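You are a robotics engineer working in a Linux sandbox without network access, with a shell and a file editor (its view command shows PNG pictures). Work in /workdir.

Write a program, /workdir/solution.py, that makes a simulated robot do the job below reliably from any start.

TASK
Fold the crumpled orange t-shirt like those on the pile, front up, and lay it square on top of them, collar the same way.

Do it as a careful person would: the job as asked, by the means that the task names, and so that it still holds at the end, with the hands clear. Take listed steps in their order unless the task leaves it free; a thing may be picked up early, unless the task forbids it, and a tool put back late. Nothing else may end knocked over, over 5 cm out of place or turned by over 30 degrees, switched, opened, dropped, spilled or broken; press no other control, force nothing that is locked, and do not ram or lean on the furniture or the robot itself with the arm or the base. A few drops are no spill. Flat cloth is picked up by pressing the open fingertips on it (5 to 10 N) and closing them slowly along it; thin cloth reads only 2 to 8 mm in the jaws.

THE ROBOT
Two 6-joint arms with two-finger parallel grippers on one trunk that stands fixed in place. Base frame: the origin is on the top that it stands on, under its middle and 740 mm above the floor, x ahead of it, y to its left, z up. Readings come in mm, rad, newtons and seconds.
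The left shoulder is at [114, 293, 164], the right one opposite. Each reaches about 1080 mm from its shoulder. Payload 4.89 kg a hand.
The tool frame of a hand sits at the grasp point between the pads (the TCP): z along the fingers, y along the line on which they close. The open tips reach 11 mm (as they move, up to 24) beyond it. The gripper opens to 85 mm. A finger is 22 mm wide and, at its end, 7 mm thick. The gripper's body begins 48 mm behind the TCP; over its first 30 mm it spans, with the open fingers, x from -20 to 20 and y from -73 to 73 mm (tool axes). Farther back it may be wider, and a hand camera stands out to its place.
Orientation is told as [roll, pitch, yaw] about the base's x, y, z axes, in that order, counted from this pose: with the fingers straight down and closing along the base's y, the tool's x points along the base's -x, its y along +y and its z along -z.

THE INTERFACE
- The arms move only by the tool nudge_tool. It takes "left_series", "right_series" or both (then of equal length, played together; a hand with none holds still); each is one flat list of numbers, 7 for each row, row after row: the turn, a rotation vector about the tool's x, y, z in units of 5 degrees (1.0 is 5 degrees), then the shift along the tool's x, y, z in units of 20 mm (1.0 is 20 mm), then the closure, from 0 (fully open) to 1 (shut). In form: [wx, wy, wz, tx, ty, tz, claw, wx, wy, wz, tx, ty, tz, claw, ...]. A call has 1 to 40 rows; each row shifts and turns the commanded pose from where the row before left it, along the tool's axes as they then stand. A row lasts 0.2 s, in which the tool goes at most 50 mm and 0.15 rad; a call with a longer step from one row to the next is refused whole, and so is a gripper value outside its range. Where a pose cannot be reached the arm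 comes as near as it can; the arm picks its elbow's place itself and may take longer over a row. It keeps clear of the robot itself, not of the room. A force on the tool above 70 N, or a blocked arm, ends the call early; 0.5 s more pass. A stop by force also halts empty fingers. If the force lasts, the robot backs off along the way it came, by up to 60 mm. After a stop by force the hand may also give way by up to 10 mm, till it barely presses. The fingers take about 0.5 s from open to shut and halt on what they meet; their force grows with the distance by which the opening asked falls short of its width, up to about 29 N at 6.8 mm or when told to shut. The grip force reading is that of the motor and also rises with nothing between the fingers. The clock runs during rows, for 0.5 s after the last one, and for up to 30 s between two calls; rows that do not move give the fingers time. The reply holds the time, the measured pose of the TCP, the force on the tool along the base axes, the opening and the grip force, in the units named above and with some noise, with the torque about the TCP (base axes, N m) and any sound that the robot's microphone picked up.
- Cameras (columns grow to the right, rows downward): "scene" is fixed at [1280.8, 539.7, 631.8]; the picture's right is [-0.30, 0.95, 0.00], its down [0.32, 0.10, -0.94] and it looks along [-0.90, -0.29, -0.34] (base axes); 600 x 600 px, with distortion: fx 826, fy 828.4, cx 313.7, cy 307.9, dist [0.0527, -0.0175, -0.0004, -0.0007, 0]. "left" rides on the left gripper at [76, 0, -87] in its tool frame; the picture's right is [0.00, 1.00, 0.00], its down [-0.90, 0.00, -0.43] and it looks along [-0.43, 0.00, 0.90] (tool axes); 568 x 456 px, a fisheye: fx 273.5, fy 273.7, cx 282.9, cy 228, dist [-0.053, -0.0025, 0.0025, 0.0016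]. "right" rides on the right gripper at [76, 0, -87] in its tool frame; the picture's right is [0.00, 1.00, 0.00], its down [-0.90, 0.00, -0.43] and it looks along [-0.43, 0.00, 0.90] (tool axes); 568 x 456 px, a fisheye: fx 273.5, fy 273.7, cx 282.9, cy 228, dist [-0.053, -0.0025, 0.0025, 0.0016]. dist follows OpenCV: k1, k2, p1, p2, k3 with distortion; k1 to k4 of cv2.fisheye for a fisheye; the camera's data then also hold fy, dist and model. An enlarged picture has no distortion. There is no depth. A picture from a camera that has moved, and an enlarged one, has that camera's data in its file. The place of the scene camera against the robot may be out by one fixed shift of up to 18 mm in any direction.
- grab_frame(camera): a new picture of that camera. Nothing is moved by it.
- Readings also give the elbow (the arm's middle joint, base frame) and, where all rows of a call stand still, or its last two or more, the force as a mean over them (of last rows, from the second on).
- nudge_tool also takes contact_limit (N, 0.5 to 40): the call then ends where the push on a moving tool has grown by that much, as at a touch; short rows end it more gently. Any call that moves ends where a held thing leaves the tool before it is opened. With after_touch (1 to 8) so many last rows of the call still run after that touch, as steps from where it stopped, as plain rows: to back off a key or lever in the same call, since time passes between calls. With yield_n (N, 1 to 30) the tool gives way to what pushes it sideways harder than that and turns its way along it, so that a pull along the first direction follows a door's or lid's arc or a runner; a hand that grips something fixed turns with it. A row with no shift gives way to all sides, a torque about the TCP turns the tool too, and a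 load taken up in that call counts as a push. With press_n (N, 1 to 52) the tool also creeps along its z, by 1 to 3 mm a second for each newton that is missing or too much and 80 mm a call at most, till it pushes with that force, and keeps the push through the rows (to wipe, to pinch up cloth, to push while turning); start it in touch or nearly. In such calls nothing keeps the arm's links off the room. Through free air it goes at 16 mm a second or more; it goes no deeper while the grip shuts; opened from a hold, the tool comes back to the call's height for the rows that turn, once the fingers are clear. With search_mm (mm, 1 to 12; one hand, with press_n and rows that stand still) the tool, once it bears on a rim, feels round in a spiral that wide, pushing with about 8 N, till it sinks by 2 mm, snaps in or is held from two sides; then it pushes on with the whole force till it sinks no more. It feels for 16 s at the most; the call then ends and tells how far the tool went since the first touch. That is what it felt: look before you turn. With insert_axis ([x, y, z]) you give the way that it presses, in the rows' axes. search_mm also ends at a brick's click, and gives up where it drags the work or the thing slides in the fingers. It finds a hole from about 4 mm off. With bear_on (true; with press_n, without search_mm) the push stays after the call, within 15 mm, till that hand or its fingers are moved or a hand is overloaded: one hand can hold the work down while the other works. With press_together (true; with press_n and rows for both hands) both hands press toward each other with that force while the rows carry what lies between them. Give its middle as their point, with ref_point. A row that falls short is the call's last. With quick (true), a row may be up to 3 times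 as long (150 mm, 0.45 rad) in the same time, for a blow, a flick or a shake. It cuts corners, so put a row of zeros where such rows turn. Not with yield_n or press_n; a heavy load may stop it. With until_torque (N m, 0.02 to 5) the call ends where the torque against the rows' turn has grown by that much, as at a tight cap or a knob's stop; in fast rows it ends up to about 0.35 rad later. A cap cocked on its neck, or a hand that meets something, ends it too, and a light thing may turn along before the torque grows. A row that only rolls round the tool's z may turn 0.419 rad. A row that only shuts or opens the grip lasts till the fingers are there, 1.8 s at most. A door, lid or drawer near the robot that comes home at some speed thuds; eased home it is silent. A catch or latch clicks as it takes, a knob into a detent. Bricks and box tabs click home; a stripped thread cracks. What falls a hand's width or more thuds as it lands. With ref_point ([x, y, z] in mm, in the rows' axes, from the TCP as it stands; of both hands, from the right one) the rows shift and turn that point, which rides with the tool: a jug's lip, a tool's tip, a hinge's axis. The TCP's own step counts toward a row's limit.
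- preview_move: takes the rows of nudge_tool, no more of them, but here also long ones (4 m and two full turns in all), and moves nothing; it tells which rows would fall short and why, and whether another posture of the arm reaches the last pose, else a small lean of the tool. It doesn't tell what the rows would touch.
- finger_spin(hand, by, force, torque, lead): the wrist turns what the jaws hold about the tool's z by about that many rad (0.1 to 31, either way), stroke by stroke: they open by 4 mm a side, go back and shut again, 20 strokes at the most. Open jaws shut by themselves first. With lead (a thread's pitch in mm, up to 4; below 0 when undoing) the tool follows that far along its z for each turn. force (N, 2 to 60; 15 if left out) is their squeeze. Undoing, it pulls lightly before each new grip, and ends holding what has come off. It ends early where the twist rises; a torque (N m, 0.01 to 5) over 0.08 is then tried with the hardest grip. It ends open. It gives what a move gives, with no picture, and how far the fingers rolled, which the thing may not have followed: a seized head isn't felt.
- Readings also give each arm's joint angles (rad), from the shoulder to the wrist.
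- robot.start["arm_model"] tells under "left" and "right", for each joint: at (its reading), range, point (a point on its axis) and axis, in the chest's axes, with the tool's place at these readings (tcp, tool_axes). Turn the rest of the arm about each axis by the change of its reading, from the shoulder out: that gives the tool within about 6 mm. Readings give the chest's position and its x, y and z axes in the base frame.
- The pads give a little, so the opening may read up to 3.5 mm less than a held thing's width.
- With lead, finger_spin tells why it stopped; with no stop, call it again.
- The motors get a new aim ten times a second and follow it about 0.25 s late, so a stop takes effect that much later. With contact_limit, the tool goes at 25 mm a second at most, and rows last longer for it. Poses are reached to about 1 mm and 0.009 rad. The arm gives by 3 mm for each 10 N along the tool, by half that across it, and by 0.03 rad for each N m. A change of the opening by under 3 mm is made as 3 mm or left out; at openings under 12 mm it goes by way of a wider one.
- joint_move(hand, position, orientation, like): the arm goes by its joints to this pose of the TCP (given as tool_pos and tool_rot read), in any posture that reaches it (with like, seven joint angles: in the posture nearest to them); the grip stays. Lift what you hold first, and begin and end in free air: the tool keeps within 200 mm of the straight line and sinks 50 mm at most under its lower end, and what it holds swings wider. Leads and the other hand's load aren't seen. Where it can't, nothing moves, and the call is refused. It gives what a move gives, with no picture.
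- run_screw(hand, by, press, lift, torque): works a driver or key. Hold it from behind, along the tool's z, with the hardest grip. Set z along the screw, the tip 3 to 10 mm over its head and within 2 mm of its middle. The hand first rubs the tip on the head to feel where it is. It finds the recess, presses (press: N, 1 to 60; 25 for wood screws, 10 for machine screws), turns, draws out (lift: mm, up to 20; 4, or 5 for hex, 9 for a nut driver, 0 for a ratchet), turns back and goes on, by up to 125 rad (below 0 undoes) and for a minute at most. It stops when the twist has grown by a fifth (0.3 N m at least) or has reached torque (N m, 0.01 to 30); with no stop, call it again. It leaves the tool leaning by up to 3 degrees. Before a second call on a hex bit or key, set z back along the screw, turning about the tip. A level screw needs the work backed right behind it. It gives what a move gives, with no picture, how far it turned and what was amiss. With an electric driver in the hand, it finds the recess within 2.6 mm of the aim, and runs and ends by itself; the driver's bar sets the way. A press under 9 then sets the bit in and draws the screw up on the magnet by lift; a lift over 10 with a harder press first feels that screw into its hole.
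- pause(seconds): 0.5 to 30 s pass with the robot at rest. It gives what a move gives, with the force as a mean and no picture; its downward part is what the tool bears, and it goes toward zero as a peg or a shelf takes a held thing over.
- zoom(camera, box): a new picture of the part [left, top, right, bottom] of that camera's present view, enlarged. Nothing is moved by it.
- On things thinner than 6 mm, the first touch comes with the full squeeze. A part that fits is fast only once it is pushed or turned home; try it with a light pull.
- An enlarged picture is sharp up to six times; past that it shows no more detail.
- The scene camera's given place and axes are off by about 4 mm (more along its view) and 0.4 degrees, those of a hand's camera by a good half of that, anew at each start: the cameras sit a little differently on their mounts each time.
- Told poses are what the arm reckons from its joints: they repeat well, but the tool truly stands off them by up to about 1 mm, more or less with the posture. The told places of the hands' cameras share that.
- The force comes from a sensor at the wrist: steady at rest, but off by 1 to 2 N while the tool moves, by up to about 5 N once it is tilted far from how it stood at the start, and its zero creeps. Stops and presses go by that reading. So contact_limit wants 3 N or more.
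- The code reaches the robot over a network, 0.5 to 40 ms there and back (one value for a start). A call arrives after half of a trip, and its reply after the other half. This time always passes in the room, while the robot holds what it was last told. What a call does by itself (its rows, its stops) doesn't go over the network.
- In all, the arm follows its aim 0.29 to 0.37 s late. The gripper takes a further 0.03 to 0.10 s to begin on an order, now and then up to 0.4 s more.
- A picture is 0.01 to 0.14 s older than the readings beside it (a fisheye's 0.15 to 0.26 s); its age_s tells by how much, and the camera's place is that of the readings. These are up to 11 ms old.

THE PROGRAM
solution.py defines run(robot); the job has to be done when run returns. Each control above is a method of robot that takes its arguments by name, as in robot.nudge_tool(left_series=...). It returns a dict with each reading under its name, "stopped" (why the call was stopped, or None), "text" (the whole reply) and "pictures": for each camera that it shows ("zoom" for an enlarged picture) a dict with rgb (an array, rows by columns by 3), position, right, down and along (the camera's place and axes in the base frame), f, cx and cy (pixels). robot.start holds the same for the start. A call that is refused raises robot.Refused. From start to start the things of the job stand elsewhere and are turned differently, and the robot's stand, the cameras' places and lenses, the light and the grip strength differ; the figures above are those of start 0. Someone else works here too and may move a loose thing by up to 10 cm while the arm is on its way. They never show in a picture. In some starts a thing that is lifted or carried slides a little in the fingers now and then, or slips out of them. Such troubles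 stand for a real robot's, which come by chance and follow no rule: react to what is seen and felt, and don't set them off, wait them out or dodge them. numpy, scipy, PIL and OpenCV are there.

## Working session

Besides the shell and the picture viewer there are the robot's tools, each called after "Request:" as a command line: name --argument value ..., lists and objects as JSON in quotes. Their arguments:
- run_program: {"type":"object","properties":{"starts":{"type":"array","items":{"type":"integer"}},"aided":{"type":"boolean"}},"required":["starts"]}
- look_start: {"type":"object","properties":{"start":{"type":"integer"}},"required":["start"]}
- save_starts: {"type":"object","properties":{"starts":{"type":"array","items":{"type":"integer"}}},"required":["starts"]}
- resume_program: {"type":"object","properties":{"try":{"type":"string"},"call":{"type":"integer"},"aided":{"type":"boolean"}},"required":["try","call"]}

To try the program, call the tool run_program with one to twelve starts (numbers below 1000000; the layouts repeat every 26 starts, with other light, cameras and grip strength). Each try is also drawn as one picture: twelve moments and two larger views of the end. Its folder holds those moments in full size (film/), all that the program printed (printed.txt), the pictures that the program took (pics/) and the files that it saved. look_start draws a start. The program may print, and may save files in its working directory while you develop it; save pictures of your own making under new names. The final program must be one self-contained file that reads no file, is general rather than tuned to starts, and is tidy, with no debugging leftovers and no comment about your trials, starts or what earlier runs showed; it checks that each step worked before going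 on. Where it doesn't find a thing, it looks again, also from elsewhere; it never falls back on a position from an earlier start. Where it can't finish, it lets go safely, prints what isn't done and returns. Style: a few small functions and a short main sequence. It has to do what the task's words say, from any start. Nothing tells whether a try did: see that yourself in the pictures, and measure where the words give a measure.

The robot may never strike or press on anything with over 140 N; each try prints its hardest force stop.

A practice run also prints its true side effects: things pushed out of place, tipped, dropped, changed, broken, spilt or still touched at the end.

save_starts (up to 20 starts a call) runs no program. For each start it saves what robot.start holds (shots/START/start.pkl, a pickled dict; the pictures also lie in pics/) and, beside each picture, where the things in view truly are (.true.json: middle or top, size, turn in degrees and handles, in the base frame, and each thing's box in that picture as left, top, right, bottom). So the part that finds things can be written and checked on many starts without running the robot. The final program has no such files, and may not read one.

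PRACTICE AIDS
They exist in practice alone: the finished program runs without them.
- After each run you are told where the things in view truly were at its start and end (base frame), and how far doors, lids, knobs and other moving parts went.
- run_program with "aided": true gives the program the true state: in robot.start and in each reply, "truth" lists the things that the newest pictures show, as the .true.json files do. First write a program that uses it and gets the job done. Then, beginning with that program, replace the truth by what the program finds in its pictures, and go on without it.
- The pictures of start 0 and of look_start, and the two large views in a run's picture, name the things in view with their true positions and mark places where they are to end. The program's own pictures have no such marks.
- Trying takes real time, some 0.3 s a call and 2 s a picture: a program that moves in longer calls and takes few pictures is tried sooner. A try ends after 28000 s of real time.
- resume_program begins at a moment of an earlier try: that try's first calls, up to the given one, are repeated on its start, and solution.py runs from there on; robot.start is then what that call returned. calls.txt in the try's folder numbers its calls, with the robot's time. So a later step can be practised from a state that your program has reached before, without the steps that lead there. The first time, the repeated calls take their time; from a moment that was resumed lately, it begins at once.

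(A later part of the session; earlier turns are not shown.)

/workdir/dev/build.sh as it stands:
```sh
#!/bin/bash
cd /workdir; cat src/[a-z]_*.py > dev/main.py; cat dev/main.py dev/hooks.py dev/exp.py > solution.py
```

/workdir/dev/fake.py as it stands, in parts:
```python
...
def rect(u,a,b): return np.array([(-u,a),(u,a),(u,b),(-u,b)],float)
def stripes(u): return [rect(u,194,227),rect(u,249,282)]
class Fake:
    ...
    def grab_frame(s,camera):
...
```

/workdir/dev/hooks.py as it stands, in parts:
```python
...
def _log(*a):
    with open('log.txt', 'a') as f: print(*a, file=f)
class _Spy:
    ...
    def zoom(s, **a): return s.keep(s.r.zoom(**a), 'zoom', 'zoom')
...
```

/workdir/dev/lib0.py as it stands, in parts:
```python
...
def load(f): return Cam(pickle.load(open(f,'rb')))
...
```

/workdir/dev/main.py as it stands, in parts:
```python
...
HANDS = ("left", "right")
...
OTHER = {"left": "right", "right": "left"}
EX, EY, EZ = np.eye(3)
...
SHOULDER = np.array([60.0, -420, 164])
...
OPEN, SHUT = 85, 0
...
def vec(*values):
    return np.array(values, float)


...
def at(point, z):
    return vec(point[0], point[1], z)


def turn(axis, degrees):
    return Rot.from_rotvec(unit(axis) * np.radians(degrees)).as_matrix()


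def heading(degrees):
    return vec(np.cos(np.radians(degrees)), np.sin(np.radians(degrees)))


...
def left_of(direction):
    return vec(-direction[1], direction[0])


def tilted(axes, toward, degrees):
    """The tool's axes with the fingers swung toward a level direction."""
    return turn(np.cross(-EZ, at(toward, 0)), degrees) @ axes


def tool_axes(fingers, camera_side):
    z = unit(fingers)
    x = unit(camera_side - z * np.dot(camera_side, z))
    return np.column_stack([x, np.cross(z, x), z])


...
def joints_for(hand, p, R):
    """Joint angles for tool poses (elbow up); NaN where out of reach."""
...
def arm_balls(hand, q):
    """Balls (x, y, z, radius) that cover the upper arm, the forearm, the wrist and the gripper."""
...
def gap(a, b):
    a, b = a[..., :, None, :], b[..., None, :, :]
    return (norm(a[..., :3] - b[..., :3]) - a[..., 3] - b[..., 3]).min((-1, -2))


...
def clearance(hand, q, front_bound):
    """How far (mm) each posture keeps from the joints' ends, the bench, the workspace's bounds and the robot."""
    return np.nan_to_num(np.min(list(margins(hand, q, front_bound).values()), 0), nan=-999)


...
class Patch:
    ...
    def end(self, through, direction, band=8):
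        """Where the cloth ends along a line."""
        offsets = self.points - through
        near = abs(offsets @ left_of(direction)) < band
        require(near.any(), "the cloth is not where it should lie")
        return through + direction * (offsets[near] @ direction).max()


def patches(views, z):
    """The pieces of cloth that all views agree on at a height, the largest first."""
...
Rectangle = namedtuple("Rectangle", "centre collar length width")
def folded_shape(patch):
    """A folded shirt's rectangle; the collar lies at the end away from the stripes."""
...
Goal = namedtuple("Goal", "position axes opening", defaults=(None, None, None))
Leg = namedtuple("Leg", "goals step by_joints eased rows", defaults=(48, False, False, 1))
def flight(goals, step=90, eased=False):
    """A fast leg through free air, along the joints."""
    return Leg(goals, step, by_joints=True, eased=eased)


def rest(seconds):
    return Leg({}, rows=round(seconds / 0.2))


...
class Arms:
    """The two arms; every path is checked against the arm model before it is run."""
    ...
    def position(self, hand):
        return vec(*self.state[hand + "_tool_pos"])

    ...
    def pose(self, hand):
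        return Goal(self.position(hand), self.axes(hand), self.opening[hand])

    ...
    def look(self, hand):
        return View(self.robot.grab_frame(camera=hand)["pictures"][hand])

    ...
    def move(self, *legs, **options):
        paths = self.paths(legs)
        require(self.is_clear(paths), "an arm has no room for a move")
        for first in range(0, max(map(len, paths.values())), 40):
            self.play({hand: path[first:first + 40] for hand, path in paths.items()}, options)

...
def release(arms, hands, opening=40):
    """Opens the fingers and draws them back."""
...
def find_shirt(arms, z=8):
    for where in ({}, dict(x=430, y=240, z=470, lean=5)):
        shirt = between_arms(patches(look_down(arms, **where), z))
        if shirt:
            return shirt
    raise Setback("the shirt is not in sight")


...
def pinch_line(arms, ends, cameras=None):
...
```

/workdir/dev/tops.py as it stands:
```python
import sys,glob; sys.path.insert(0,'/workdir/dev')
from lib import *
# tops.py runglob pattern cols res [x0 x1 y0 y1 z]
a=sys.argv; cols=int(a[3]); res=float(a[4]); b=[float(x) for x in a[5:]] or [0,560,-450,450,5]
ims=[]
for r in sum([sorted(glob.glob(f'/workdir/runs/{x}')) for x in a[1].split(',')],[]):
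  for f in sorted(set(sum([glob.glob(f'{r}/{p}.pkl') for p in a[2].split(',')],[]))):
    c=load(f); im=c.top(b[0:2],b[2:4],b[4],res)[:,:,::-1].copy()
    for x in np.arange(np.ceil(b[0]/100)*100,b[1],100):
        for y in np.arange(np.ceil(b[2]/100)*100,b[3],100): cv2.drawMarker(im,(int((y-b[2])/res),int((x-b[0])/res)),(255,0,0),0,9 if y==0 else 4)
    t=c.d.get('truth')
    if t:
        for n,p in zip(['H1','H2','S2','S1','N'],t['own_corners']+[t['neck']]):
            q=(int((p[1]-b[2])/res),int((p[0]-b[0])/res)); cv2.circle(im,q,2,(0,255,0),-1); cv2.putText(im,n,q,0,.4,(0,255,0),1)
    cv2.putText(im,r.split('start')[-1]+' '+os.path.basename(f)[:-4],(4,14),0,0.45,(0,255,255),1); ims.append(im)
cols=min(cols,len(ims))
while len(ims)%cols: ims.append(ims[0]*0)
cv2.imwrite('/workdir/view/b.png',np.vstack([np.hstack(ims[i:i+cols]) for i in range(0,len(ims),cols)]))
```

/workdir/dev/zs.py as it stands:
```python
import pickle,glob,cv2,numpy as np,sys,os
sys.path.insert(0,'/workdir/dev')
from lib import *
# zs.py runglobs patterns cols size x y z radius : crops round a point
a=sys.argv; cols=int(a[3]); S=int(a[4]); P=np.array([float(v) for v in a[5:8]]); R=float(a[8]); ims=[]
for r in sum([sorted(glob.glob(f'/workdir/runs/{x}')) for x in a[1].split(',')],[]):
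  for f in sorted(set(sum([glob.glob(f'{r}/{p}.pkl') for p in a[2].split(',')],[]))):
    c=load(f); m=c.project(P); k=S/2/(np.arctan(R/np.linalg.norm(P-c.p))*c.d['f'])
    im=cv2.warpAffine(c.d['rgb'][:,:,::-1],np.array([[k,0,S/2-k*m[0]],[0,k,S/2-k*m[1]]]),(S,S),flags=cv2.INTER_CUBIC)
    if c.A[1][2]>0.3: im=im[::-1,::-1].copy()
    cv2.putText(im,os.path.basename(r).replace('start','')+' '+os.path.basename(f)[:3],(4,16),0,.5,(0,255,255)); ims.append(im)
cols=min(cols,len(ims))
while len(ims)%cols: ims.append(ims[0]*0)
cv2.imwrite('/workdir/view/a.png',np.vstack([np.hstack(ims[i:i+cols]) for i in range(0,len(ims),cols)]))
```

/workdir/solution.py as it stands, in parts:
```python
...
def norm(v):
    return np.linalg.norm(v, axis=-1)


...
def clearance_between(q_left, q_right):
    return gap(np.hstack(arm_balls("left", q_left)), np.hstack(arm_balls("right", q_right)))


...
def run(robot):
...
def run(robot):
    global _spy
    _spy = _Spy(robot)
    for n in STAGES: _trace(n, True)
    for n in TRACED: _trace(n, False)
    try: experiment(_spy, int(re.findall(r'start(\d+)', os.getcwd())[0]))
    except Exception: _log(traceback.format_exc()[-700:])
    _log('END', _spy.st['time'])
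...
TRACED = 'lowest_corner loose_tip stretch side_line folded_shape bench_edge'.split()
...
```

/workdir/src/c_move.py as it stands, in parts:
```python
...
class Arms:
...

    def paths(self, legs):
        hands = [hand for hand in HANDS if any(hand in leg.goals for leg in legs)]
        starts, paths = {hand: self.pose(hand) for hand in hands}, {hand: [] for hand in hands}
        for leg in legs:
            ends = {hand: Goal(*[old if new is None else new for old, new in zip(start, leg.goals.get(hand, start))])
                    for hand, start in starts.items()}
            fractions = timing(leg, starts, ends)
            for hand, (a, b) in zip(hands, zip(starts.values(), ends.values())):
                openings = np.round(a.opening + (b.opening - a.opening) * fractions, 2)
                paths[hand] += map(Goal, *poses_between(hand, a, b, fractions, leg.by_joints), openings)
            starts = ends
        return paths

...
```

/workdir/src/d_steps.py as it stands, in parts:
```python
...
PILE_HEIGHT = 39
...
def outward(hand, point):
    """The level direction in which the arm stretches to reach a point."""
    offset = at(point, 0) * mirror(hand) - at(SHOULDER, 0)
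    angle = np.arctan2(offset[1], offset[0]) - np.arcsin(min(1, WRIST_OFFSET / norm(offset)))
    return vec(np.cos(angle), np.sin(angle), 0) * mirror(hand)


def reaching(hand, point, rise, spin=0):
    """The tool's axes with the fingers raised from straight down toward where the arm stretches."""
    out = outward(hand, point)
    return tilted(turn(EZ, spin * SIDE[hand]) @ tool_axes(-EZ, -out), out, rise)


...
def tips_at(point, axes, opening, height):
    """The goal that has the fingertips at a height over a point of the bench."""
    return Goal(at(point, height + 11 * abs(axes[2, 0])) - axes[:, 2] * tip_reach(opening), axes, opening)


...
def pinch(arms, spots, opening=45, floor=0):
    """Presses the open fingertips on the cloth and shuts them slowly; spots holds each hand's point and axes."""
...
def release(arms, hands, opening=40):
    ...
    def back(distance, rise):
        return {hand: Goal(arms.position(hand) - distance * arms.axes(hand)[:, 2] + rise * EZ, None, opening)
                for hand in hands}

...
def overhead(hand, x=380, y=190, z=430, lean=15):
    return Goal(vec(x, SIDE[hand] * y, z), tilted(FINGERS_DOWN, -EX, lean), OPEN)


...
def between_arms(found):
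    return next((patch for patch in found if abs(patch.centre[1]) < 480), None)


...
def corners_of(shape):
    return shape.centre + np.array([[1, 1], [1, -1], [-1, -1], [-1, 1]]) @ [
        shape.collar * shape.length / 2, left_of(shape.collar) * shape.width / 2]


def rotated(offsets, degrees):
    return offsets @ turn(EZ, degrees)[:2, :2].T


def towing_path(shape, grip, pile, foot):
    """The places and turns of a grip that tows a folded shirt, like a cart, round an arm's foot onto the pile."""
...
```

View /workdir/view/a.png

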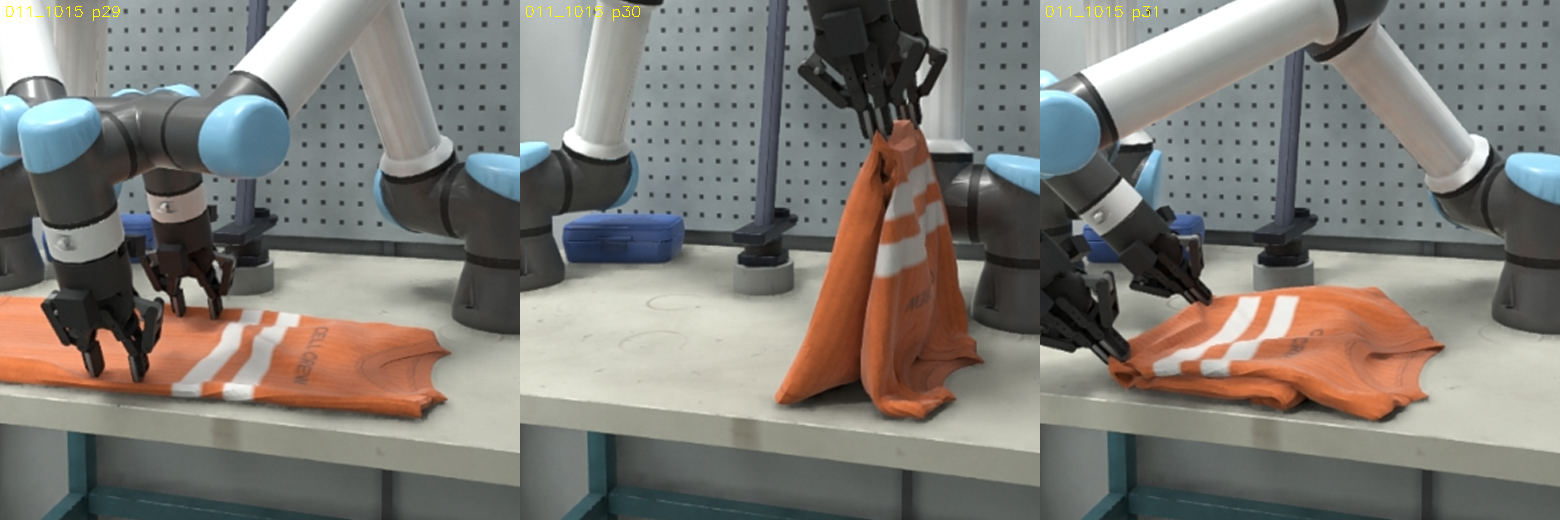

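View /workdir/view/c.png

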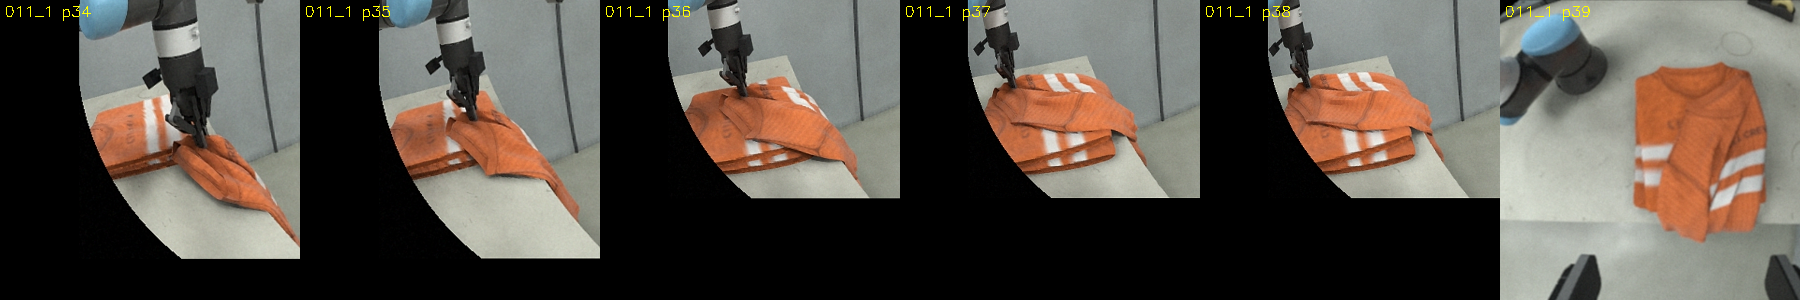

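```bash
cd /workdir && python - <<'E'
import json,glob,pickle
d=pickle.load(open(glob.glob('runs/011_start1/p02*')[0],'rb'))
for t in d['things']:
    if 'folded' in t['name']: print({k:v for k,v in t.items() if k not in('box',)})
d=pickle.load(open(glob.glob('runs/011_start1015/p27*')[0],'rb')); print({k:v for k,v in d['truth'].items() if k not in ('corners',)})
E
grep -A8 '== fold_half' runs/011_start{1,17,14}/log.txt | grep mv6 | cut -c1-160
cat > dev/exp.py <<'E'
STAGES = []; TRACED = ['folded_shape']
def resumed(robot, bound=900):
    arms = Arms(robot); arms.front_bound = bound
    arms.opening = {h: SHUT if arms.state[h + '_width'] < 12 else min(85, arms.state[h + '_width']) for h in HANDS}
    return arms
def snap(robot, P=(300, 0, 100), R=420):
    c = CAM.setdefault('c', None) or robot.grab_frame('scene')['pictures']['scene']; CAM['c'] = c
    l = np.array([c['right'], c['down'], c['along']]) @ (np.array(P) - c['position']); m = l[:2] / l[2] * c['f'] + [c['cx'], c['cy']]; r = min(299, R / l[2] * c['f'])
    m = np.clip(m, r, 600 - r); robot.zoom(camera='scene', box=[int(v) for v in (*(m - r), *(m + r))])
CAM = {}
def roll_half(robot, arms, length, z, d, inset=25, w=45, back=-25):
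    strip = find_shirt(arms, 15)
    shape = folded_shape(strip)
    up, out = -shape.collar, left_of(shape.collar)
    middle = shape.centre + up * (shape.length / 2 - length)
    pinch_line(arms, {"left": strip.end(middle, out) - inset * out, "right": strip.end(middle, -out) + inset * out}, -out)
    start = {hand: arms.pose(hand) for hand in HANDS}
    def shifted(ahead, z, lean=0):
        return {hand: Goal(at(pose.position[:2] + ahead * up, z), tilted(pose.axes, up, lean)) for hand, pose in start.items()}
    A = 2 * d - z + 15
    arms.move(Leg(shifted(30, 60), 30), Leg(shifted(0.6 * A, 0.75 * z, -10), 40)); robot.grab_frame('scene')
    arms.move(Leg(shifted(A, z, 10), 40)); robot.grab_frame('scene')
    arms.move(Leg(shifted(0.5 * A, z, 30), 40)); robot.grab_frame('scene')
    arms.move(Leg(shifted(0.15 * A, 0.7 * z, 20), 40), Leg(shifted(back, 40, 10), 35)); robot.grab_frame('scene')
def experiment(robot, k):
    arms = resumed(robot)
    arms.move(Leg({h: Goal(arms.position(h) - 130 * EY) for h in HANDS}, 25)); release(arms, HANDS)
    roll_half(robot, arms, 342, 200, 305, 35)
    release(arms, HANDS); find_shirt(arms)
E
bash dev/build.sh
cat > /tmp/k.py <<'E'
import sys; sys.path.insert(0,'/workdir/dev')
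from main import *
np.set_printoptions(suppress=True,precision=0,linewidth=200)
# best clearance for cross-fold hand pairs
for inner,xi in (('right',190),('right',165),('left',190),('left',165)):
  for cams in ((-1,-1),(1,1),(-1,1),(1,-1)):
    row=[]
    for y,z in ((-220,35),(-170,35),(-130,35),(0,150),(200,200),(280,200),(340,200),(400,200)):
        Q={}
        opts=list(product((0,15,-15,30,-30,45),(0,20,-20,40,-40)))
        for h,x,c in ((inner,xi,cams[0]),(OTHER[inner],xi+213,cams[1])):
            A=[tilted(tilted(tool_axes(-EZ,c*EX),-EX,a),EY,b) for a,b in opts]
            q=joints_for(h,[vec(x,y,z)]*len(A),A); Q[h]=(q,clearance(h,q,900))
        B=np.nan_to_num(gap(np.hstack(arm_balls('left',Q['left'][0]))[:,None],np.hstack(arm_balls('right',Q['right'][0]))[None]),nan=-999)
        M=np.minimum(B,np.minimum(Q['left'][1][:,None],Q['right'][1][None])); row.append(M.max())
    print(inner,xi,cams,np.array(row))
E
python /tmp/k.py
```

```text
{'name': 'folded orange t-shirt', 'centre': [262.0, 724.0, 29.0], 'size': [286.0, 372.0, 20.0], 'yaw': 91.0, 'tilt': 0, 'foot_top_z': [20.0, 39.0]}
{'name': 'orange t-shirt', 'centre': [299.0, 36.0, 7.0], 'top_z': 26.0, 'own_corners': [[230.0, -326.0, 2.0], [336.0, -305.0, 2.0], [223.0, 212.0, 19.0], [325.0, 184.0, 1.0]], 'lies_open': 0.53, 'neck': [299.0, 338.0, 2.0]}
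runs/011_start1/log.txt-  #73 mv6 t=136.8 r=1442 L[420  -8  30] F[-0.5  1.2  8.1] w6.6 R[196  -8  30] F[-0.2 -0.4  6. ] w4.9 
runs/011_start17/log.txt-  #73 mv6 t=130.5 r=1348 L[417   0  30] F[-0.5 -0.1  5.5] w4.1 R[194  -3  30] F[0.7 0.5 5.9] w4.1 
runs/011_start14/log.txt-  #73 mv6 t=128.0 r=1384 L[385   2  29] F[-0.1  0.4  8.4] w8.1 R[167   2  30] F[-0.1 -1.6 10.2] w3.9 
right 190 (-1, -1) [53. 65. 71. 85. 87. 56. 36. 32.]
right 190 (1, 1) [56. 56. 71. 85. 79. 70. 62. 51.]
right 190 (-1, 1) [53. 64. 71. 85. 81. 66. 39. 41.]
right 190 (1, -1) [55. 55. 55. 85. 79. 60. 47. 47.]
right 165 (-1, -1) [53. 65. 70. 62. 79. 47. 20. 23.]
right 165 (1, 1) [53. 56. 70. 63. 79. 66. 44. 27.]
right 165 (-1, 1) [53. 66. 70. 62. 82. 53. 32. 24.]
right 165 (1, -1) [53. 55. 55. 63. 72. 48. 37. 26.]
left 190 (-1, -1) [45. 59. 71. 85. 74. 66. 50. 43.]
left 190 (1, 1) [51. 53. 71. 85. 74. 66. 49. 43.]
left 190 (-1, 1) [45. 53. 71. 85. 82. 74. 60. 43.]
left 190 (1, -1) [55. 55. 61. 85. 70. 66. 47. 43.]
left 165 (-1, -1) [45. 53. 71. 62. 75. 62. 42. 19.]
left 165 (1, 1) [51. 55. 71. 63. 75. 51. 42. 19.]
left 165 (-1, 1) [45. 53. 71. 62. 83. 75. 42. 19.]
left 165 (1, -1) [52. 55. 55. 63. 71. 51. 42. 19.]
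```

```bash
cd /workdir && python - <<'E'
p='src/c_move.py'; s=open(p).read()
s=s.replace('''    def paths(self''','''    def choose(self, points, options, enough=20):
        """The tools' orientations, the earliest among their options, that leave room at the hands' points."""
        joints = {hand: self.joints(hand)[None] for hand in HANDS}
        rooms = {hand: vec(enough) for hand in HANDS}
        for hand in points:
            places = np.reshape(points[hand], (-1, 3))
            joints[hand] = np.array([joints_for(hand, places, [axes] * len(places)) for axes in options[hand]])
            rooms[hand] = clearance(hand, joints[hand], self.front_bound).reshape(-1, len(places)).min(1)
        best, most = (0, 0), -np.inf
        for i, j in sorted(np.ndindex(len(rooms["left"]), len(rooms["right"])), key=sum):
            room = min(rooms["left"][i], rooms["right"][j], enough)
            if room > most:
                room = min(room, clearance_between(joints["left"][i], joints["right"][j]).min())
                best, most = ((i, j), room) if room > most else (best, most)
        return {hand: options[hand][index] for hand, index in zip(HANDS, best) if hand in points}

    def fitted(self, goals):
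        """The goals with the tools leaned just enough to leave room."""
        leans = sorted(product(range(-40, 41, 10), repeat=2), key=norm)
        options = {hand: [tilted(goal.axes, lean, norm(lean)) for lean in leans] for hand, goal in goals.items()}
        axes = self.choose({hand: goal.position for hand, goal in goals.items()}, options, 15)
        return {hand: goal._replace(axes=axes[hand]) for hand, goal in goals.items()}

    def paths(self''')
open(p,'w').write(s)
p='dev/exp.py'; s=open(p).read()
s=s.replace("return {hand: Goal(at(pose.position[:2] + ahead * up, z), tilted(pose.axes, up, lean)) for hand, pose in start.items()}","return arms.fitted({hand: Goal(at(pose.position[:2] + ahead * up, z), tilted(pose.axes, up, lean)) for hand, pose in start.items()})")
open(p,'w').write(s)
E
bash dev/build.sh; sed -n '60,70p' runs/011_start1015/calls.txt | cut -c1-100
cat > dev/fres.py <<'E'
# dry run of a resume experiment: fres.py start stage Lx Ly Lz Rx Ry Rz held shift
import sys,os; sys.path.insert(0,'/workdir/dev')
from fake import *
import solution as S
k=int(sys.argv[1]); d=f'/tmp/f_start{k}'; os.system(f'rm -rf {d}; mkdir -p {d}'); os.chdir(d); r=Fake(k,S)
P=pickle.load(open(sys.argv[2],'rb'))['tcp']
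for h in HANDS: r.st[h+'_tool_pos'],r.st[h+'_tool_rot']=P[h]; r.st[h+'_width']=float(sys.argv[3])
r.start=r.st; seq=eval(sys.argv[4])
def shapes():
    L,x,y,a=seq[min(len(seq)-1,max(0,(r.opened-2*(float(sys.argv[3])<9))//2))]; d=-vec(np.cos(np.radians(a)),np.sin(np.radians(a))); A=np.array([[-d[1],d[0]],d]); o=vec(x,y)
    return [(rect(140,0,355)@[[0,1],[1,0]]+[r.E-378,724],[q@[[0,1],[1,0]]+[r.E-378,724] for q in stripes(141)],38),(rect(141,0,L)@A+o,[q@A+o for q in stripes(142)],15)]
r.shapes=shapes; r.sync=lambda:0
S.run(r); print(''.join(l[:230].rstrip()+'\n' for l in open('log.txt') if ' p' not in l[:9]))
E
python dev/fres.py 1015 /workdir/runs/011_start1015/p26*.pkl 4 '[(668,295,217,90),(350,295,200,90)]'
```

```text
60 107.6 s nudge_tool
61 110.5 s nudge_tool
62 110.6 s grab_frame
63 112.5 s nudge_tool
64 112.6 s grab_frame
65 118.8 s nudge_tool
66 118.8 s grab_frame
67 121.0 s nudge_tool
68 123.3 s nudge_tool
69 123.3 s grab_frame
70 123.3 s grab_frame
  #1 mv6 t=1.8 r=0 L[432 189  32] F[0. 0. 0.] w4 R[ 432 -450   32] F[0. 0. 0.] w4
  #2 mv7 t=3.8 r=0 L[471 189 118] F[0. 0. 0.] w40.0 R[ 470 -450  118] F[0. 0. 0.] w40.0
  #3 mv8 t=6.0 r=0 L[380 190 430] F[0. 0. 0.] w85.0 R[ 380 -190  430] F[0. 0. 0.] w85.0
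  folded_shape -> Rectangle(centre=([ 295., -117.]), collar=([-0., -1.]), length=669.9, width=281.9)
  #6 mv10 t=8.6 r=1 L[ 399 -124   26] F[0. 0. 0.] w45.0 R[ 189 -124   26] F[0. 0. 0.] w45.0
  #7 mv6 t=10.4 r=1 L[ 399 -124   25] F[0. 0. 0.] w4 R[ 189 -124   25] F[0. 0. 0.] w4
  #8 mv9 t=12.8 r=1 L[399 131 150] F[0. 0. 0.] w4 R[189 131 150] F[0. 0. 0.] w4
  #10 mv5 t=14.4 r=1 L[399 301 200] F[0. 0. 0.] w4 R[189 301 200] F[0. 0. 0.] w4
  #12 mv6 t=16.2 r=1 L[399  88 200] F[0. 0. 0.] w4 R[189  88 200] F[0. 0. 0.] w4
  #14 mv9 t=18.6 r=1 L[ 399 -149   40] F[0. 0. 0.] w4 R[ 189 -149   40] F[0. 0. 0.] w4
  !! an arm has no room for a move ('left', 'table', 70, '0/7', array([ 399. , -149.2,   41. ]), array([0.9, 0.6, 1.5, 2. , 1.7, 0.9])) ('right', 'back', -38, '6/7', array([ 189. , -159.4,  139.1]), array([ 0.5, -0.6,  2.6,  2. ,
~^^^^^^^^^^^^^
  File "/workdir/solution.py", line 537, in release
    arms.move(Leg(back(3, 0), rows=3), Leg(back(6, 0)), Leg(back(45, 10), step=25), Leg(back(60, 40)))
    ~~~~~~~~~^^^^^^^^^^^^^^^^^^^^^^^^^^^^^^^^^^^^^^^^^^^^^^^^^^^^^^^^^^^^^^^^^^^^^^^^^^^^^^^^^^^^^^^^^
  File "/workdir/solution.py", line 460, in move
    require(self.is_clear(paths), "an arm has no room for a move")
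    ~~~~~~~^^^^^^^^^^^^^^^^^^^^^^^^^^^^^^^^^^^^^^^^^^^^^^^^^^^^^^^
  File "/workdir/solution.py", line 904, in require
    _require(condition, trouble)
    ~~~~~~~~^^^^^^^^^^^^^^^^^^^^
  File "/workdir/solution.py", line 31, in require
    raise Setback(trouble)
solution.Setback: an arm has no room for a move

END 18.6
```

```bash
cd /workdir && python - <<'E'
p='src/d_steps.py'; s=open(p).read()
s=s.replace("Leg(back(45, 10), step=25), Leg(back(60, 40)))","Leg(arms.fitted(back(45, 10)), 25), Leg(arms.fitted(back(60, 40))))")
open(p,'w').write(s)
E
bash dev/build.sh; python dev/fres.py 1015 /workdir/runs/011_start1015/p26*.pkl 4 '[(668,295,217,90),(350,295,200,90)]' | tail -4
```

```text
ValueError: matmul: Input operand 1 does not have enough dimensions (has 0, gufunc core with signature (n?,k),(k,m?)->(n?,m?) requires 1)

END 1.8
```

Request:
resume_program --try "011_start1015" --call 65 --aided true

```text
start 1015: the program ran to its end; ended at 121 s after 1 calls; force stops 0; side effects: ww tee is still touched; picture: runs/012_start1015/film.png
truly, at the start (base frame, mm): orange t-shirt middle [245.0, 21.0, 41.0], its own corners (two of the hem, then the upper outer ends) [[281.0, 12.0, 2.0], [353.0, 74.0, 2.0], [227.0, 77.0, 1.0], [342.0, -94.0, 1.0]], the middle of its top edge [236.0, 26.0, 3.0], 14% lying open
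truly, at the end (base frame, mm): orange t-shirt middle [305.0, -100.0, 7.0], its own corners (two of the hem, then the upper outer ends) [[223.0, -458.0, 2.0], [326.0, -450.0, 2.0], [235.0, 83.0, 18.0], [340.0, 57.0, 1.0]], the middle of its top edge [312.0, 207.0, 2.0], 51% lying open
truly, parts that move: lunch box lid turns from 0 (shut) to 105 (open) degrees: -0 at the start, -0 to -0 on the way, -0 at the end
```

```bash
cd /workdir && sed -i 's/\[:, 2\] + rise \* EZ, None, opening)/[:, 2] + rise * EZ, arms.axes(hand), opening)/' src/d_steps.py && bash dev/build.sh; python dev/fres.py 1015 /workdir/runs/011_start1015/p26*.pkl 4 '[(668,295,217,90),(350,295,200,90)]' | tail -4; cat runs/012_start1015/log.txt | head -3 | cut -c1-200
```

```text
  #16 mv7 t=20.6 r=1 L[ 399 -159  139] F[0. 0. 0.] w40.0 R[ 189 -159  139] F[0. 0. 0.] w40.0
  #17 mv9 t=23.0 r=1 L[380 190 430] F[0. 0. 0.] w85.0 R[ 380 -190  430] F[0. 0. 0.] w85.0
END 23.0

  #1 mv6 t=120.7 r=16 L[432 189  33] F[-0.3  0.  -1.9] w3.1 R[ 431 -450   32] F[-0.1  3.9 -0.3] w3.1 
3, 0), rows=3), Leg(back(6, 0)), Leg(arms.fitted(back(45, 10)), 25), Leg(arms.fitted(back(60, 40))))
                                                            ~~~~~~~~~~~^^^^^^^^^^^^^^
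```

Request:
resume_program --try "011_start1015" --call 65 --aided true

```text
start 1015: the program ran to its end; ended at 145 s after 19 calls; force stops 0; side effects: none; picture: runs/013_start1015/film.png
truly, at the start (base frame, mm): orange t-shirt middle [245.0, 21.0, 41.0], its own corners (two of the hem, then the upper outer ends) [[281.0, 12.0, 2.0], [353.0, 74.0, 2.0], [227.0, 77.0, 1.0], [342.0, -94.0, 1.0]], the middle of its top edge [236.0, 26.0, 3.0], 14% lying open
truly, at the end (base frame, mm): orange t-shirt middle [299.0, -3.0, 16.0], its own corners (two of the hem, then the upper outer ends) [[224.0, 0.0, 1.0], [332.0, 16.0, 1.0], [220.0, 62.0, 34.0], [329.0, 50.0, 22.0]], the middle of its top edge [306.0, 168.0, 2.0], 26% lying open
truly, parts that move: lunch box lid turns from 0 (shut) to 105 (open) degrees: -0 at the start, -0 to -0 on the way, -0 at the end
```

```bash
cd /workdir; cat > dev/show.sh <<'E'
#!/bin/bash
# show.sh : stacks view/a.png and view/b.png side by side into view/c.png
cd /workdir; python - <<'P'
import cv2,numpy as np
a,b=cv2.imread('view/a.png'),cv2.imread('view/b.png')
W=max(a.shape[1],b.shape[1]); cv2.imwrite('view/c.png',np.vstack([np.pad(x,((0,0),(0,W-x.shape[1]),(0,0))) for x in (a,b)]))
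P
E
grep -v right$ runs/013*/log.txt | cut -c1-130; python dev/zs.py '013_*' 'p*scene*' 4 380 300 60 90 300; python dev/tops.py '013_*' 'p*left*' 2 1.6 60 520 -500 400 20; bash dev/show.sh
```

```text
  #1 mv6 t=120.7 r=56 L[431 189  33] F[-0.2 -0.1 -1.6] w3.1 R[ 431 -451   32] F[-0.2  4.   0.2] w3.1 
  #2 mv7 t=122.9 r=109 L[470 190 119] F[-0.9  1.9 -3.5] w39.9 R[ 470 -450  118] F[-0.4  0.3 -0.2] w39.5 
  #3 mv8 t=125.2 r=116 L[380 191 430] F[-0.4  1.3 -0.9] w85.0 R[ 379 -191  431] F[ 0.3 -0.1 -0.5] w85.0 
  #4 p00 left [[229, -454, 2], [336, -435, 2], [233, 84, 17], [339, 59, 1], [309, 208, 2]] 28.0
  folded_shape -> Rectangle(centre=([ 300., -113.]), collar=([-0., -1.]), length=665.9, width=275.9)
  #6 mv10 t=128.5 r=144 L[ 405 -121   26] F[-1.2  0.3  3.1] w45.5 R[ 200 -120   27] F[-0.2 -0.4  0.8] w45.1 
  #7 mv6 t=131.3 r=234 L[ 403 -122   28] F[-1.6 -0.2  6.9] w2.4 R[ 202 -122   28] F[0.2 1.7 7.8] w3.1 
  #8 mv9 t=133.9 r=326 L[402 133 148] F[ 0.2 -1.9 -0.4] w2.4 R[201 133 145] F[ 0.2 -0.1 -0.7] w3.1 
  #9 p02 scene [[230, -153, 2], [338, -137, 2], [230, 82, 16], [338, 51, 1], [312, 200, 2]] 139.0
  #10 mv5 t=135.7 r=412 L[404 303 200] F[-1.4 -0.2 -1. ] w2.4 R[202 303 201] F[-0.3 -0.7 -1.7] w3.1 
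  #11 p03 scene [[216, 75, 2], [324, 84, 2], [217, 213, 24], [330, 213, 24], [325, 256, 2]] 193.0
  #12 mv6 t=137.7 r=480 L[402  91 199] F[-1.9  2.2 -2.8] w2.4 R[201  91 199] F[-0.3 -0.1 -1. ] w3.1 
  #13 p04 scene [[216, 73, 2], [324, 83, 2], [216, 196, 21], [328, 186, 27], [325, 256, 2]] 193.0
  #14 mv9 t=140.3 r=577 L[ 404 -146   40] F[-1.1  0.8  0.2] w2.4 R[ 201 -147   41] F[-0.1  0.7  0.3] w3.1 
  #15 p05 scene [[224, 0, 1], [332, 16, 1], [220, 60, 34], [329, 48, 24], [306, 167, 2]] 52.0
  #16 mv7 t=142.6 r=648 L[ 404 -156  140] F[-1.3  1.1 -1.2] w39.9 R[ 201 -158  140] F[ 0.1 -0.1 -0.3] w39.5 
  #17 mv9 t=145.1 r=652 L[379 190 429] F[-0.4  0.  -1.3] w85.0 R[ 382 -189  429] F[ 0.   0.3 -0.5] w85.0 
  #18 p06 left [[224, 0, 1], [332, 16, 1], [220, 62, 34], [329, 50, 22], [306, 168, 2]] 53.0
END 145.1
```

View /workdir/view/c.png

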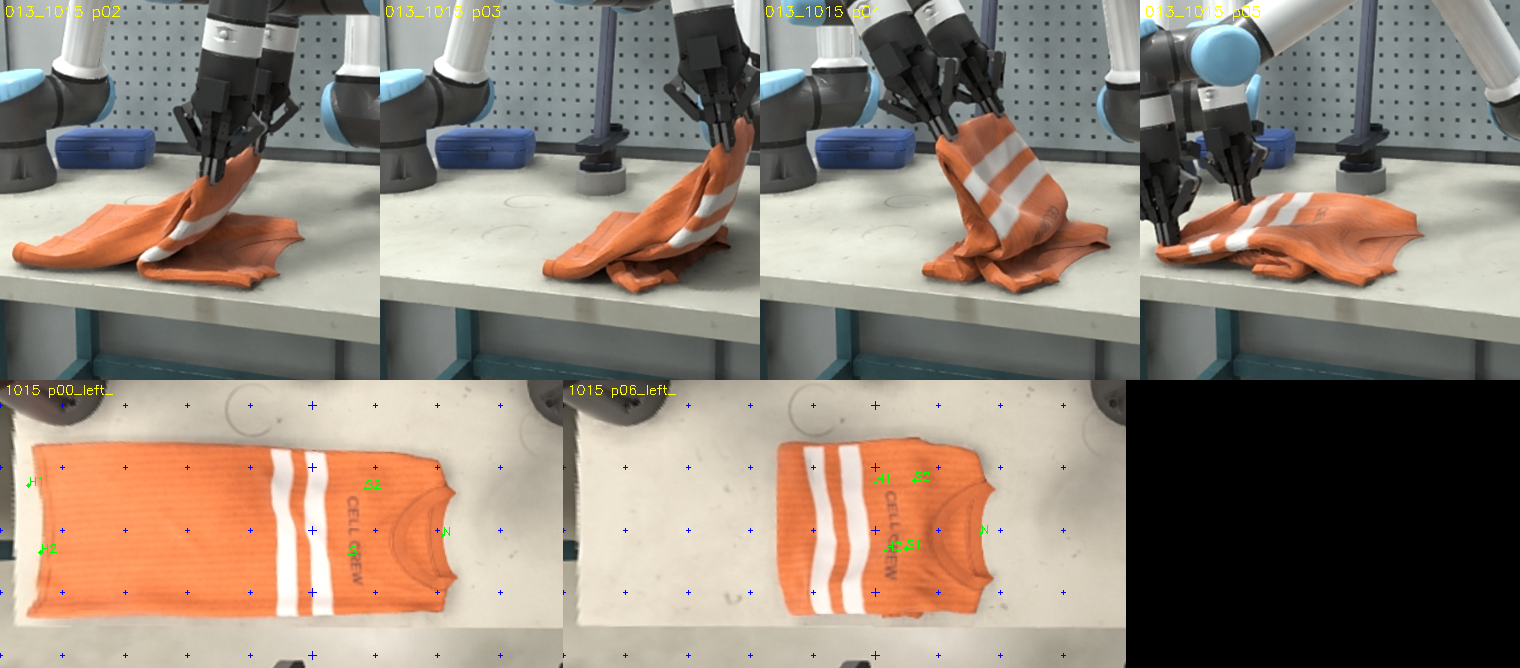

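```bash
cd /workdir && cat > dev/exp.py <<'E'
STAGES = []; TRACED = ['folded_shape']
def resumed(robot, bound=900):
    arms = Arms(robot); arms.front_bound = bound
    arms.opening = {h: SHUT if arms.state[h + '_width'] < 12 else min(85, arms.state[h + '_width']) for h in HANDS}
    return arms
def roll_half(robot, arms, length, z, A, inset=30):
    strip = find_shirt(arms, 15)
    shape = folded_shape(strip)
    up, out = -shape.collar, left_of(shape.collar)
    middle = shape.centre + up * (shape.length / 2 - length)
    pinch_line(arms, {"left": strip.end(middle, out) - inset * out, "right": strip.end(middle, -out) + inset * out}, out)
    start = {hand: arms.pose(hand) for hand in HANDS}
    def shifted(ahead, z, lean=0):
        return arms.fitted({hand: Goal(at(pose.position[:2] + ahead * up, z), tilted(pose.axes, up, lean)) for hand, pose in start.items()})
    arms.move(Leg(shifted(40, 60), 30), Leg(shifted(0.65 * A, 0.6 * z, -5), 45), Leg(shifted(A, z, 10), 45),
              Leg(shifted(0.45 * A, 0.85 * z, 25), 85), Leg(shifted(70, 140, 20), 55), Leg(shifted(10, 36, 0), 40)); robot.grab_frame('scene')
    return Rectangle(middle + up * (length / 2 + 3), up, length + 4, shape.width)
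def post(arms, free='right'):
    p = vec(470, 380, 330); arms.move(flight({free: Goal(p, reaching(free, p, 48), OPEN)}), rest(0.2)); arms.look(free)
def tow(robot, arms, shape, pile, two, early, lift):
    release(arms, ['left'] if two else HANDS)
    arms.move(flight({'left': overhead('left', y=230), **({} if two else {'right': overhead('right', y=250)})}), rest(0.4))
    packet = between_arms(patches([arms.look('left')], 20))
    out = -left_of(shape.collar)
    grip = packet.end(shape.centre + 55 * shape.collar, out) - 22 * out
    places, turns = towing_path(shape, grip, pile, vec(60, 420))
    if early:
        swing = turns[-1]; t = np.linspace(0, 1, 37); T = [0, .38, .66, .82, 1]
        C = np.array([shape.centre, [326, 200], [324, 470], [310, 600], pile.centre])
        turns = np.interp(t, T, [0, swing - 8, swing - 8, swing - 6, swing])
        places = np.array([[np.interp(u, T, C[:, 0]), np.interp(u, T, C[:, 1])] + rotated(grip - shape.centre, a) for u, a in zip(t, turns)])
    axes = tool_axes(-EZ, at(shape.collar, 0))
    pinch(arms, {'left': (grip, axes)}, 60, 2)
    r0 = arms.pose('right'); outline = corners_of(pile).astype(np.float32); legs = []; last = 0
    for i, (place, angle) in enumerate(zip(places, turns)):
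        height = np.interp(cv2.pointPolygonTest(outline, tuple(place), True), [-150, -50], [12, PILE_HEIGHT + lift])
        g = {'left': tips_at(place, turn(EZ, angle) @ axes, SHUT, height)}
        q = place + rotated(r0.position[:2] - grip, angle); far = norm(q - SHOULDER[:2])
        if two and far < 1040:
            g['right'] = tips_at(q, tilted(turn(EZ, angle) @ r0.axes, outward('right', q), np.interp(far, [800, 1040], [0, 48])), SHUT, 14); last = i
        legs.append(Leg(arms.fitted(g) if len(g) == 2 else g, 28))
    if not two: last = 16
    arms.move(*legs[:8]); robot.grab_frame('scene'); arms.move(*legs[8:14]); robot.grab_frame('scene')
    arms.move(*legs[14:last + 1]); robot.grab_frame('scene')
    if two: release(arms, ['right'])
    post(arms)
    if last < 24: arms.move(*legs[last + 1:26]); arms.look('right'); last = 25
    arms.move(*legs[last + 1:]); arms.look('right')
    arms.move(Leg({'left': tips_at(places[-1], arms.axes('left'), SHUT, PILE_HEIGHT + 10)}))
    release(arms, ['left'])
    arms.move(flight({'left': overhead('left', x=425, y=720, z=440, lean=20)}), rest(0.4))
    arms.look('left'); arms.look('right')
def experiment(robot, k):
    n = int(os.environ.get('RUN') or re.findall(r'(\d+)_start', os.getcwd())[0]) % 3
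    _log('variant', n, time.strftime('%X'))
    arms = resumed(robot)
    arms.move(Leg({h: Goal(arms.position(h) - 130 * EY) for h in HANDS}, 25)); release(arms, HANDS)
    shape = roll_half(robot, arms, 354, *[(285, 410), (255, 430), (305, 390)][n])
    tow(robot, arms, shape, Rectangle(vec(264, 725), heading(181), 354, 282), *[(False, False, 22), (True, True, 45), (True, False, 22)][n])
E
bash dev/build.sh; for n in 0 1 2; do RUN=$n python dev/fres.py 1015 /workdir/runs/011_start1015/p26*.pkl 4 '[(668,295,217,90),(350,295,200,90)]' | tail -n +9 | sed 's/F\[0. 0. 0.\]//g' | cut -c1-330| head -14; done
```

```text
  #10 mv7 t=18.4 r=1 L[ 404 -126  136]  w40.0 R[ 184 -126  136]  w40.0
  #11 mv12 t=21.4 r=1 L[380 230 430]  w85.0 R[ 380 -250  430]  w85.0
  #13 mv9 t=23.8 r=1 L[412  99  25]  w60.0
  #14 mv6 t=25.6 r=1 L[412  99  27]  w4
  #15 mv8 t=27.8 r=1 L[440 282  36]  w4
  #17 mv6 t=29.6 r=1 L[419 425  36]  w4
  #19 mv3 t=30.8 r=1 L[403 492  63]  w4
  #21 mv10 t=33.4 r=1 R[470 380 330]  w85.0
  #23 mv9 t=35.8 r=1 L[337 678  85]  w4
  #25 mv11 t=38.6 r=1 L[207 841  85]  w4
  #27 mv1 t=39.4 r=1 L[207 841  73]  w4
  #28 mv7 t=41.4 r=1 L[207 841 173]  w40.0
  #29 mv7 t=43.4 r=1 L[425 720 440]  w85.0
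END 43.4
  #10 mv7 t=18.4 r=1 L[ 404 -126  136]  w40.0
  #11 mv12 t=21.4 r=1 L[380 230 430]  w85.0
  #13 mv9 t=23.8 r=1 L[412  99  25]  w60.0
  #14 mv6 t=25.6 r=1 L[412  99  27]  w4
  !! an arm has no room for a move ('left', 'table', 74, '5/9', array([379.5, 207.6,  35.8]), array([ 0.2,  0. ,  2.4,  2.5,  1.6, -0.8])) ('right', 'joint', -27, '6/9', array([308.3, -96. ,  37.8]), array([ 0.6,  0.1,  2.4,  2.5,
^^^^^^^^^^^^^^^^^^^^^^^^^^^^^^^^^^^^^^^^^^^^^^^^^^^^^^^^^^^^^^^^^^^^^^^^^^^^^^^^^^^^^^^^^^^^^^^^
  File "/workdir/solution.py", line 957, in tow
    arms.move(*legs[:8]); robot.grab_frame('scene'); arms.move(*legs[8:14]); robot.grab_frame('scene')
    ~~~~~~~~~^^^^^^^^^^^
  File "/workdir/solution.py", line 460, in move
    require(self.is_clear(paths), "an arm has no room for a move")
    ~~~~~~~^^^^^^^^^^^^^^^^^^^^^^^^^^^^^^^^^^^^^^^^^^^^^^^^^^^^^^^
  File "/workdir/solution.py", line 904, in require
    _require(condition, trouble)
  #10 mv7 t=18.4 r=1 L[ 404 -126  136]  w40.0
  #11 mv12 t=21.4 r=1 L[380 230 430]  w85.0
  #13 mv9 t=23.8 r=1 L[412  99  25]  w60.0
  #14 mv6 t=25.6 r=1 L[412  99  27]  w4
  #15 mv12 t=28.6 r=2 L[440 282  36]  w4 R[350 -25  38]  w4
  !! an arm has no room for a move ('left', 'table', 74, '4/7', array([428. , 379.2,  35.8]), array([-0.3,  0. ,  2.5,  2.5,  1.6, -1.1])) ('right', 'joint', -27, '2/7', array([391.6,  26.4,  37.8]), array([ 0.7,  0.4,  1.9,  2.3,
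^^^^^^^^^^^^^^^^^^^^^^^^^^^^^^^^^^^^^^^^^^^^^
  File "/workdir/solution.py", line 957, in tow
    arms.move(*legs[:8]); robot.grab_frame('scene'); arms.move(*legs[8:14]); robot.grab_frame('scene')
                                                     ~~~~~~~~~^^^^^^^^^^^^^
  File "/workdir/solution.py", line 460, in move
    require(self.is_clear(paths), "an arm has no room for a move")
    ~~~~~~~^^^^^^^^^^^^^^^^^^^^^^^^^^^^^^^^^^^^^^^^^^^^^^^^^^^^^^^
  File "/workdir/solution.py", line 904, in require
```

```bash
cd /workdir && sed -i 's/inset \* out}, out)/inset * out}, -out)/; s/\[800, 1040\], \[0, 48\]/[800, 1030], [0, 42]/; s/far < 1040/far < 1030/' dev/exp.py; bash dev/build.sh; for n in 0 1 2; do RUN=$n python dev/fres.py 1015 /workdir/runs/011_start1015/p26*.pkl 4 '[(668,295,217,90),(350,295,200,90)]' | tail -n +13 | sed 's/F\[0. 0. 0.\]//g' | grep -E '#|!!|END|Error'| cut -c1-330| head -14; done
```

```text
  #15 mv8 t=26.2 r=1 L[440 282  36]  w4
  #17 mv6 t=28.0 r=1 L[419 425  36]  w4
  #19 mv3 t=29.2 r=1 L[403 492  63]  w4
  #21 mv10 t=31.8 r=1 R[470 380 330]  w85.0
  #23 mv9 t=34.2 r=1 L[337 678  85]  w4
  #25 mv11 t=37.0 r=1 L[207 841  85]  w4
  #27 mv1 t=37.8 r=1 L[207 841  73]  w4
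  #28 mv7 t=39.8 r=1 L[207 841 173]  w40.0
  #29 mv7 t=41.8 r=1 L[425 720 440]  w85.0
END 41.8
  #15 mv8 t=26.2 r=2 L[360 243  36]  w4 R[344 -77  38]  w4
  #17 mv12 t=29.2 r=2 L[293 318  36]  w4 R[470  51  38]  w4
  #19 mv24 t=34.6 r=2 L[243 767 108]  w4 R[449 515  38]  w4
  #21 mv7 t=36.6 r=2 R[429 481 123]  w40.0
  #22 mv4 t=38.0 r=2 R[470 380 330]  w85.0
  #24 mv4 t=39.4 r=2 L[207 841 108]  w4
  #26 mv1 t=40.2 r=2 L[207 841  73]  w4
  #27 mv7 t=42.2 r=2 L[207 841 173]  w40.0
  #28 mv7 t=44.2 r=2 L[425 720 440]  w85.0
END 44.2
  #15 mv12 t=27.0 r=2 L[440 282  36]  w4 R[350 -25  38]  w4
  #17 mv6 t=28.8 r=2 L[419 425  36]  w4 R[434 105  38]  w4
  #19 mv18 t=33.0 r=2 L[275 782  85]  w4 R[454 508  39]  w4
  #21 mv7 t=35.0 r=2 R[434 474 124]  w40.0
  #22 mv4 t=36.4 r=2 R[470 380 330]  w85.0
  #24 mv5 t=38.0 r=2 L[207 841  85]  w4
  #26 mv1 t=38.8 r=2 L[207 841  73]  w4
  #27 mv7 t=40.8 r=2 L[207 841 173]  w40.0
  #28 mv7 t=42.8 r=2 L[425 720 440]  w85.0
END 42.8
```

Request:
resume_program --try "011_start1015" --call 65 --aided true

```text
start 1015: the program ran to its end; ended at 172 s after 30 calls; force stops 0; side effects: none; picture: runs/014_start1015/film.png
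truly, at the start (base frame, mm): orange t-shirt middle [245.0, 21.0, 41.0], its own corners (two of the hem, then the upper outer ends) [[281.0, 12.0, 2.0], [353.0, 74.0, 2.0], [227.0, 77.0, 1.0], [342.0, -94.0, 1.0]], the middle of its top edge [236.0, 26.0, 3.0], 14% lying open
truly, at the end (base frame, mm): orange t-shirt middle [305.0, 708.0, 53.0], its own corners (two of the hem, then the upper outer ends) [[247.0, 580.0, 25.0], [222.0, 775.0, 43.0], [228.0, 666.0, 58.0], [254.0, 699.0, 54.0]], the middle of its top edge [174.0, 695.0, 41.0], 25% lying open; folded orange t-shirt middle [259.0, 728.0, 29.0], turned 92.0 degrees
truly, parts that move: lunch box lid turns from 0 (shut) to 105 (open) degrees: -0 at the start, -0 to -0 on the way, -0 at the end
```

Request:
resume_program --try "011_start1015" --call 65 --aided true

```text
start 1015: the program ran to its end; ended at 166 s after 31 calls; force stops 0; side effects: none; picture: runs/015_start1015/film.png
truly, at the start (base frame, mm): orange t-shirt middle [245.0, 21.0, 41.0], its own corners (two of the hem, then the upper outer ends) [[281.0, 12.0, 2.0], [353.0, 74.0, 2.0], [227.0, 77.0, 1.0], [342.0, -94.0, 1.0]], the middle of its top edge [236.0, 26.0, 3.0], 14% lying open
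truly, at the end (base frame, mm): orange t-shirt middle [316.0, 752.0, 54.0], its own corners (two of the hem, then the upper outer ends) [[258.0, 600.0, 41.0], [218.0, 755.0, 50.0], [267.0, 684.0, 68.0], [257.0, 769.0, 50.0]], the middle of its top edge [150.0, 717.0, 41.0], 25% lying open; folded orange t-shirt middle [261.0, 725.0, 29.0], turned 92.0 degrees
truly, parts that move: lunch box lid turns from 0 (shut) to 105 (open) degrees: -0 at the start, -0 to -0 on the way, -0 at the end
```

Request:
resume_program --try "011_start1015" --call 65 --aided true

```text
start 1015: the program ran to its end; ended at 175 s after 30 calls; force stops 0; side effects: none; picture: runs/016_start1015/film.png
truly, at the start (base frame, mm): orange t-shirt middle [245.0, 21.0, 41.0], its own corners (two of the hem, then the upper outer ends) [[281.0, 12.0, 2.0], [353.0, 74.0, 2.0], [227.0, 77.0, 1.0], [342.0, -94.0, 1.0]], the middle of its top edge [236.0, 26.0, 3.0], 14% lying open
truly, at the end (base frame, mm): orange t-shirt middle [359.0, 212.0, 13.0], its own corners (two of the hem, then the upper outer ends) [[319.0, 124.0, 1.0], [337.0, 226.0, 1.0], [281.0, 155.0, 33.0], [309.0, 253.0, 15.0]], the middle of its top edge [180.0, 254.0, 2.0], 27% lying open; folded orange t-shirt middle [261.0, 724.0, 29.0], turned 91.0 degrees
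truly, parts that move: lunch box lid turns from 0 (shut) to 105 (open) degrees: -0 at the start, -0 to -0 on the way, -0 at the end
```

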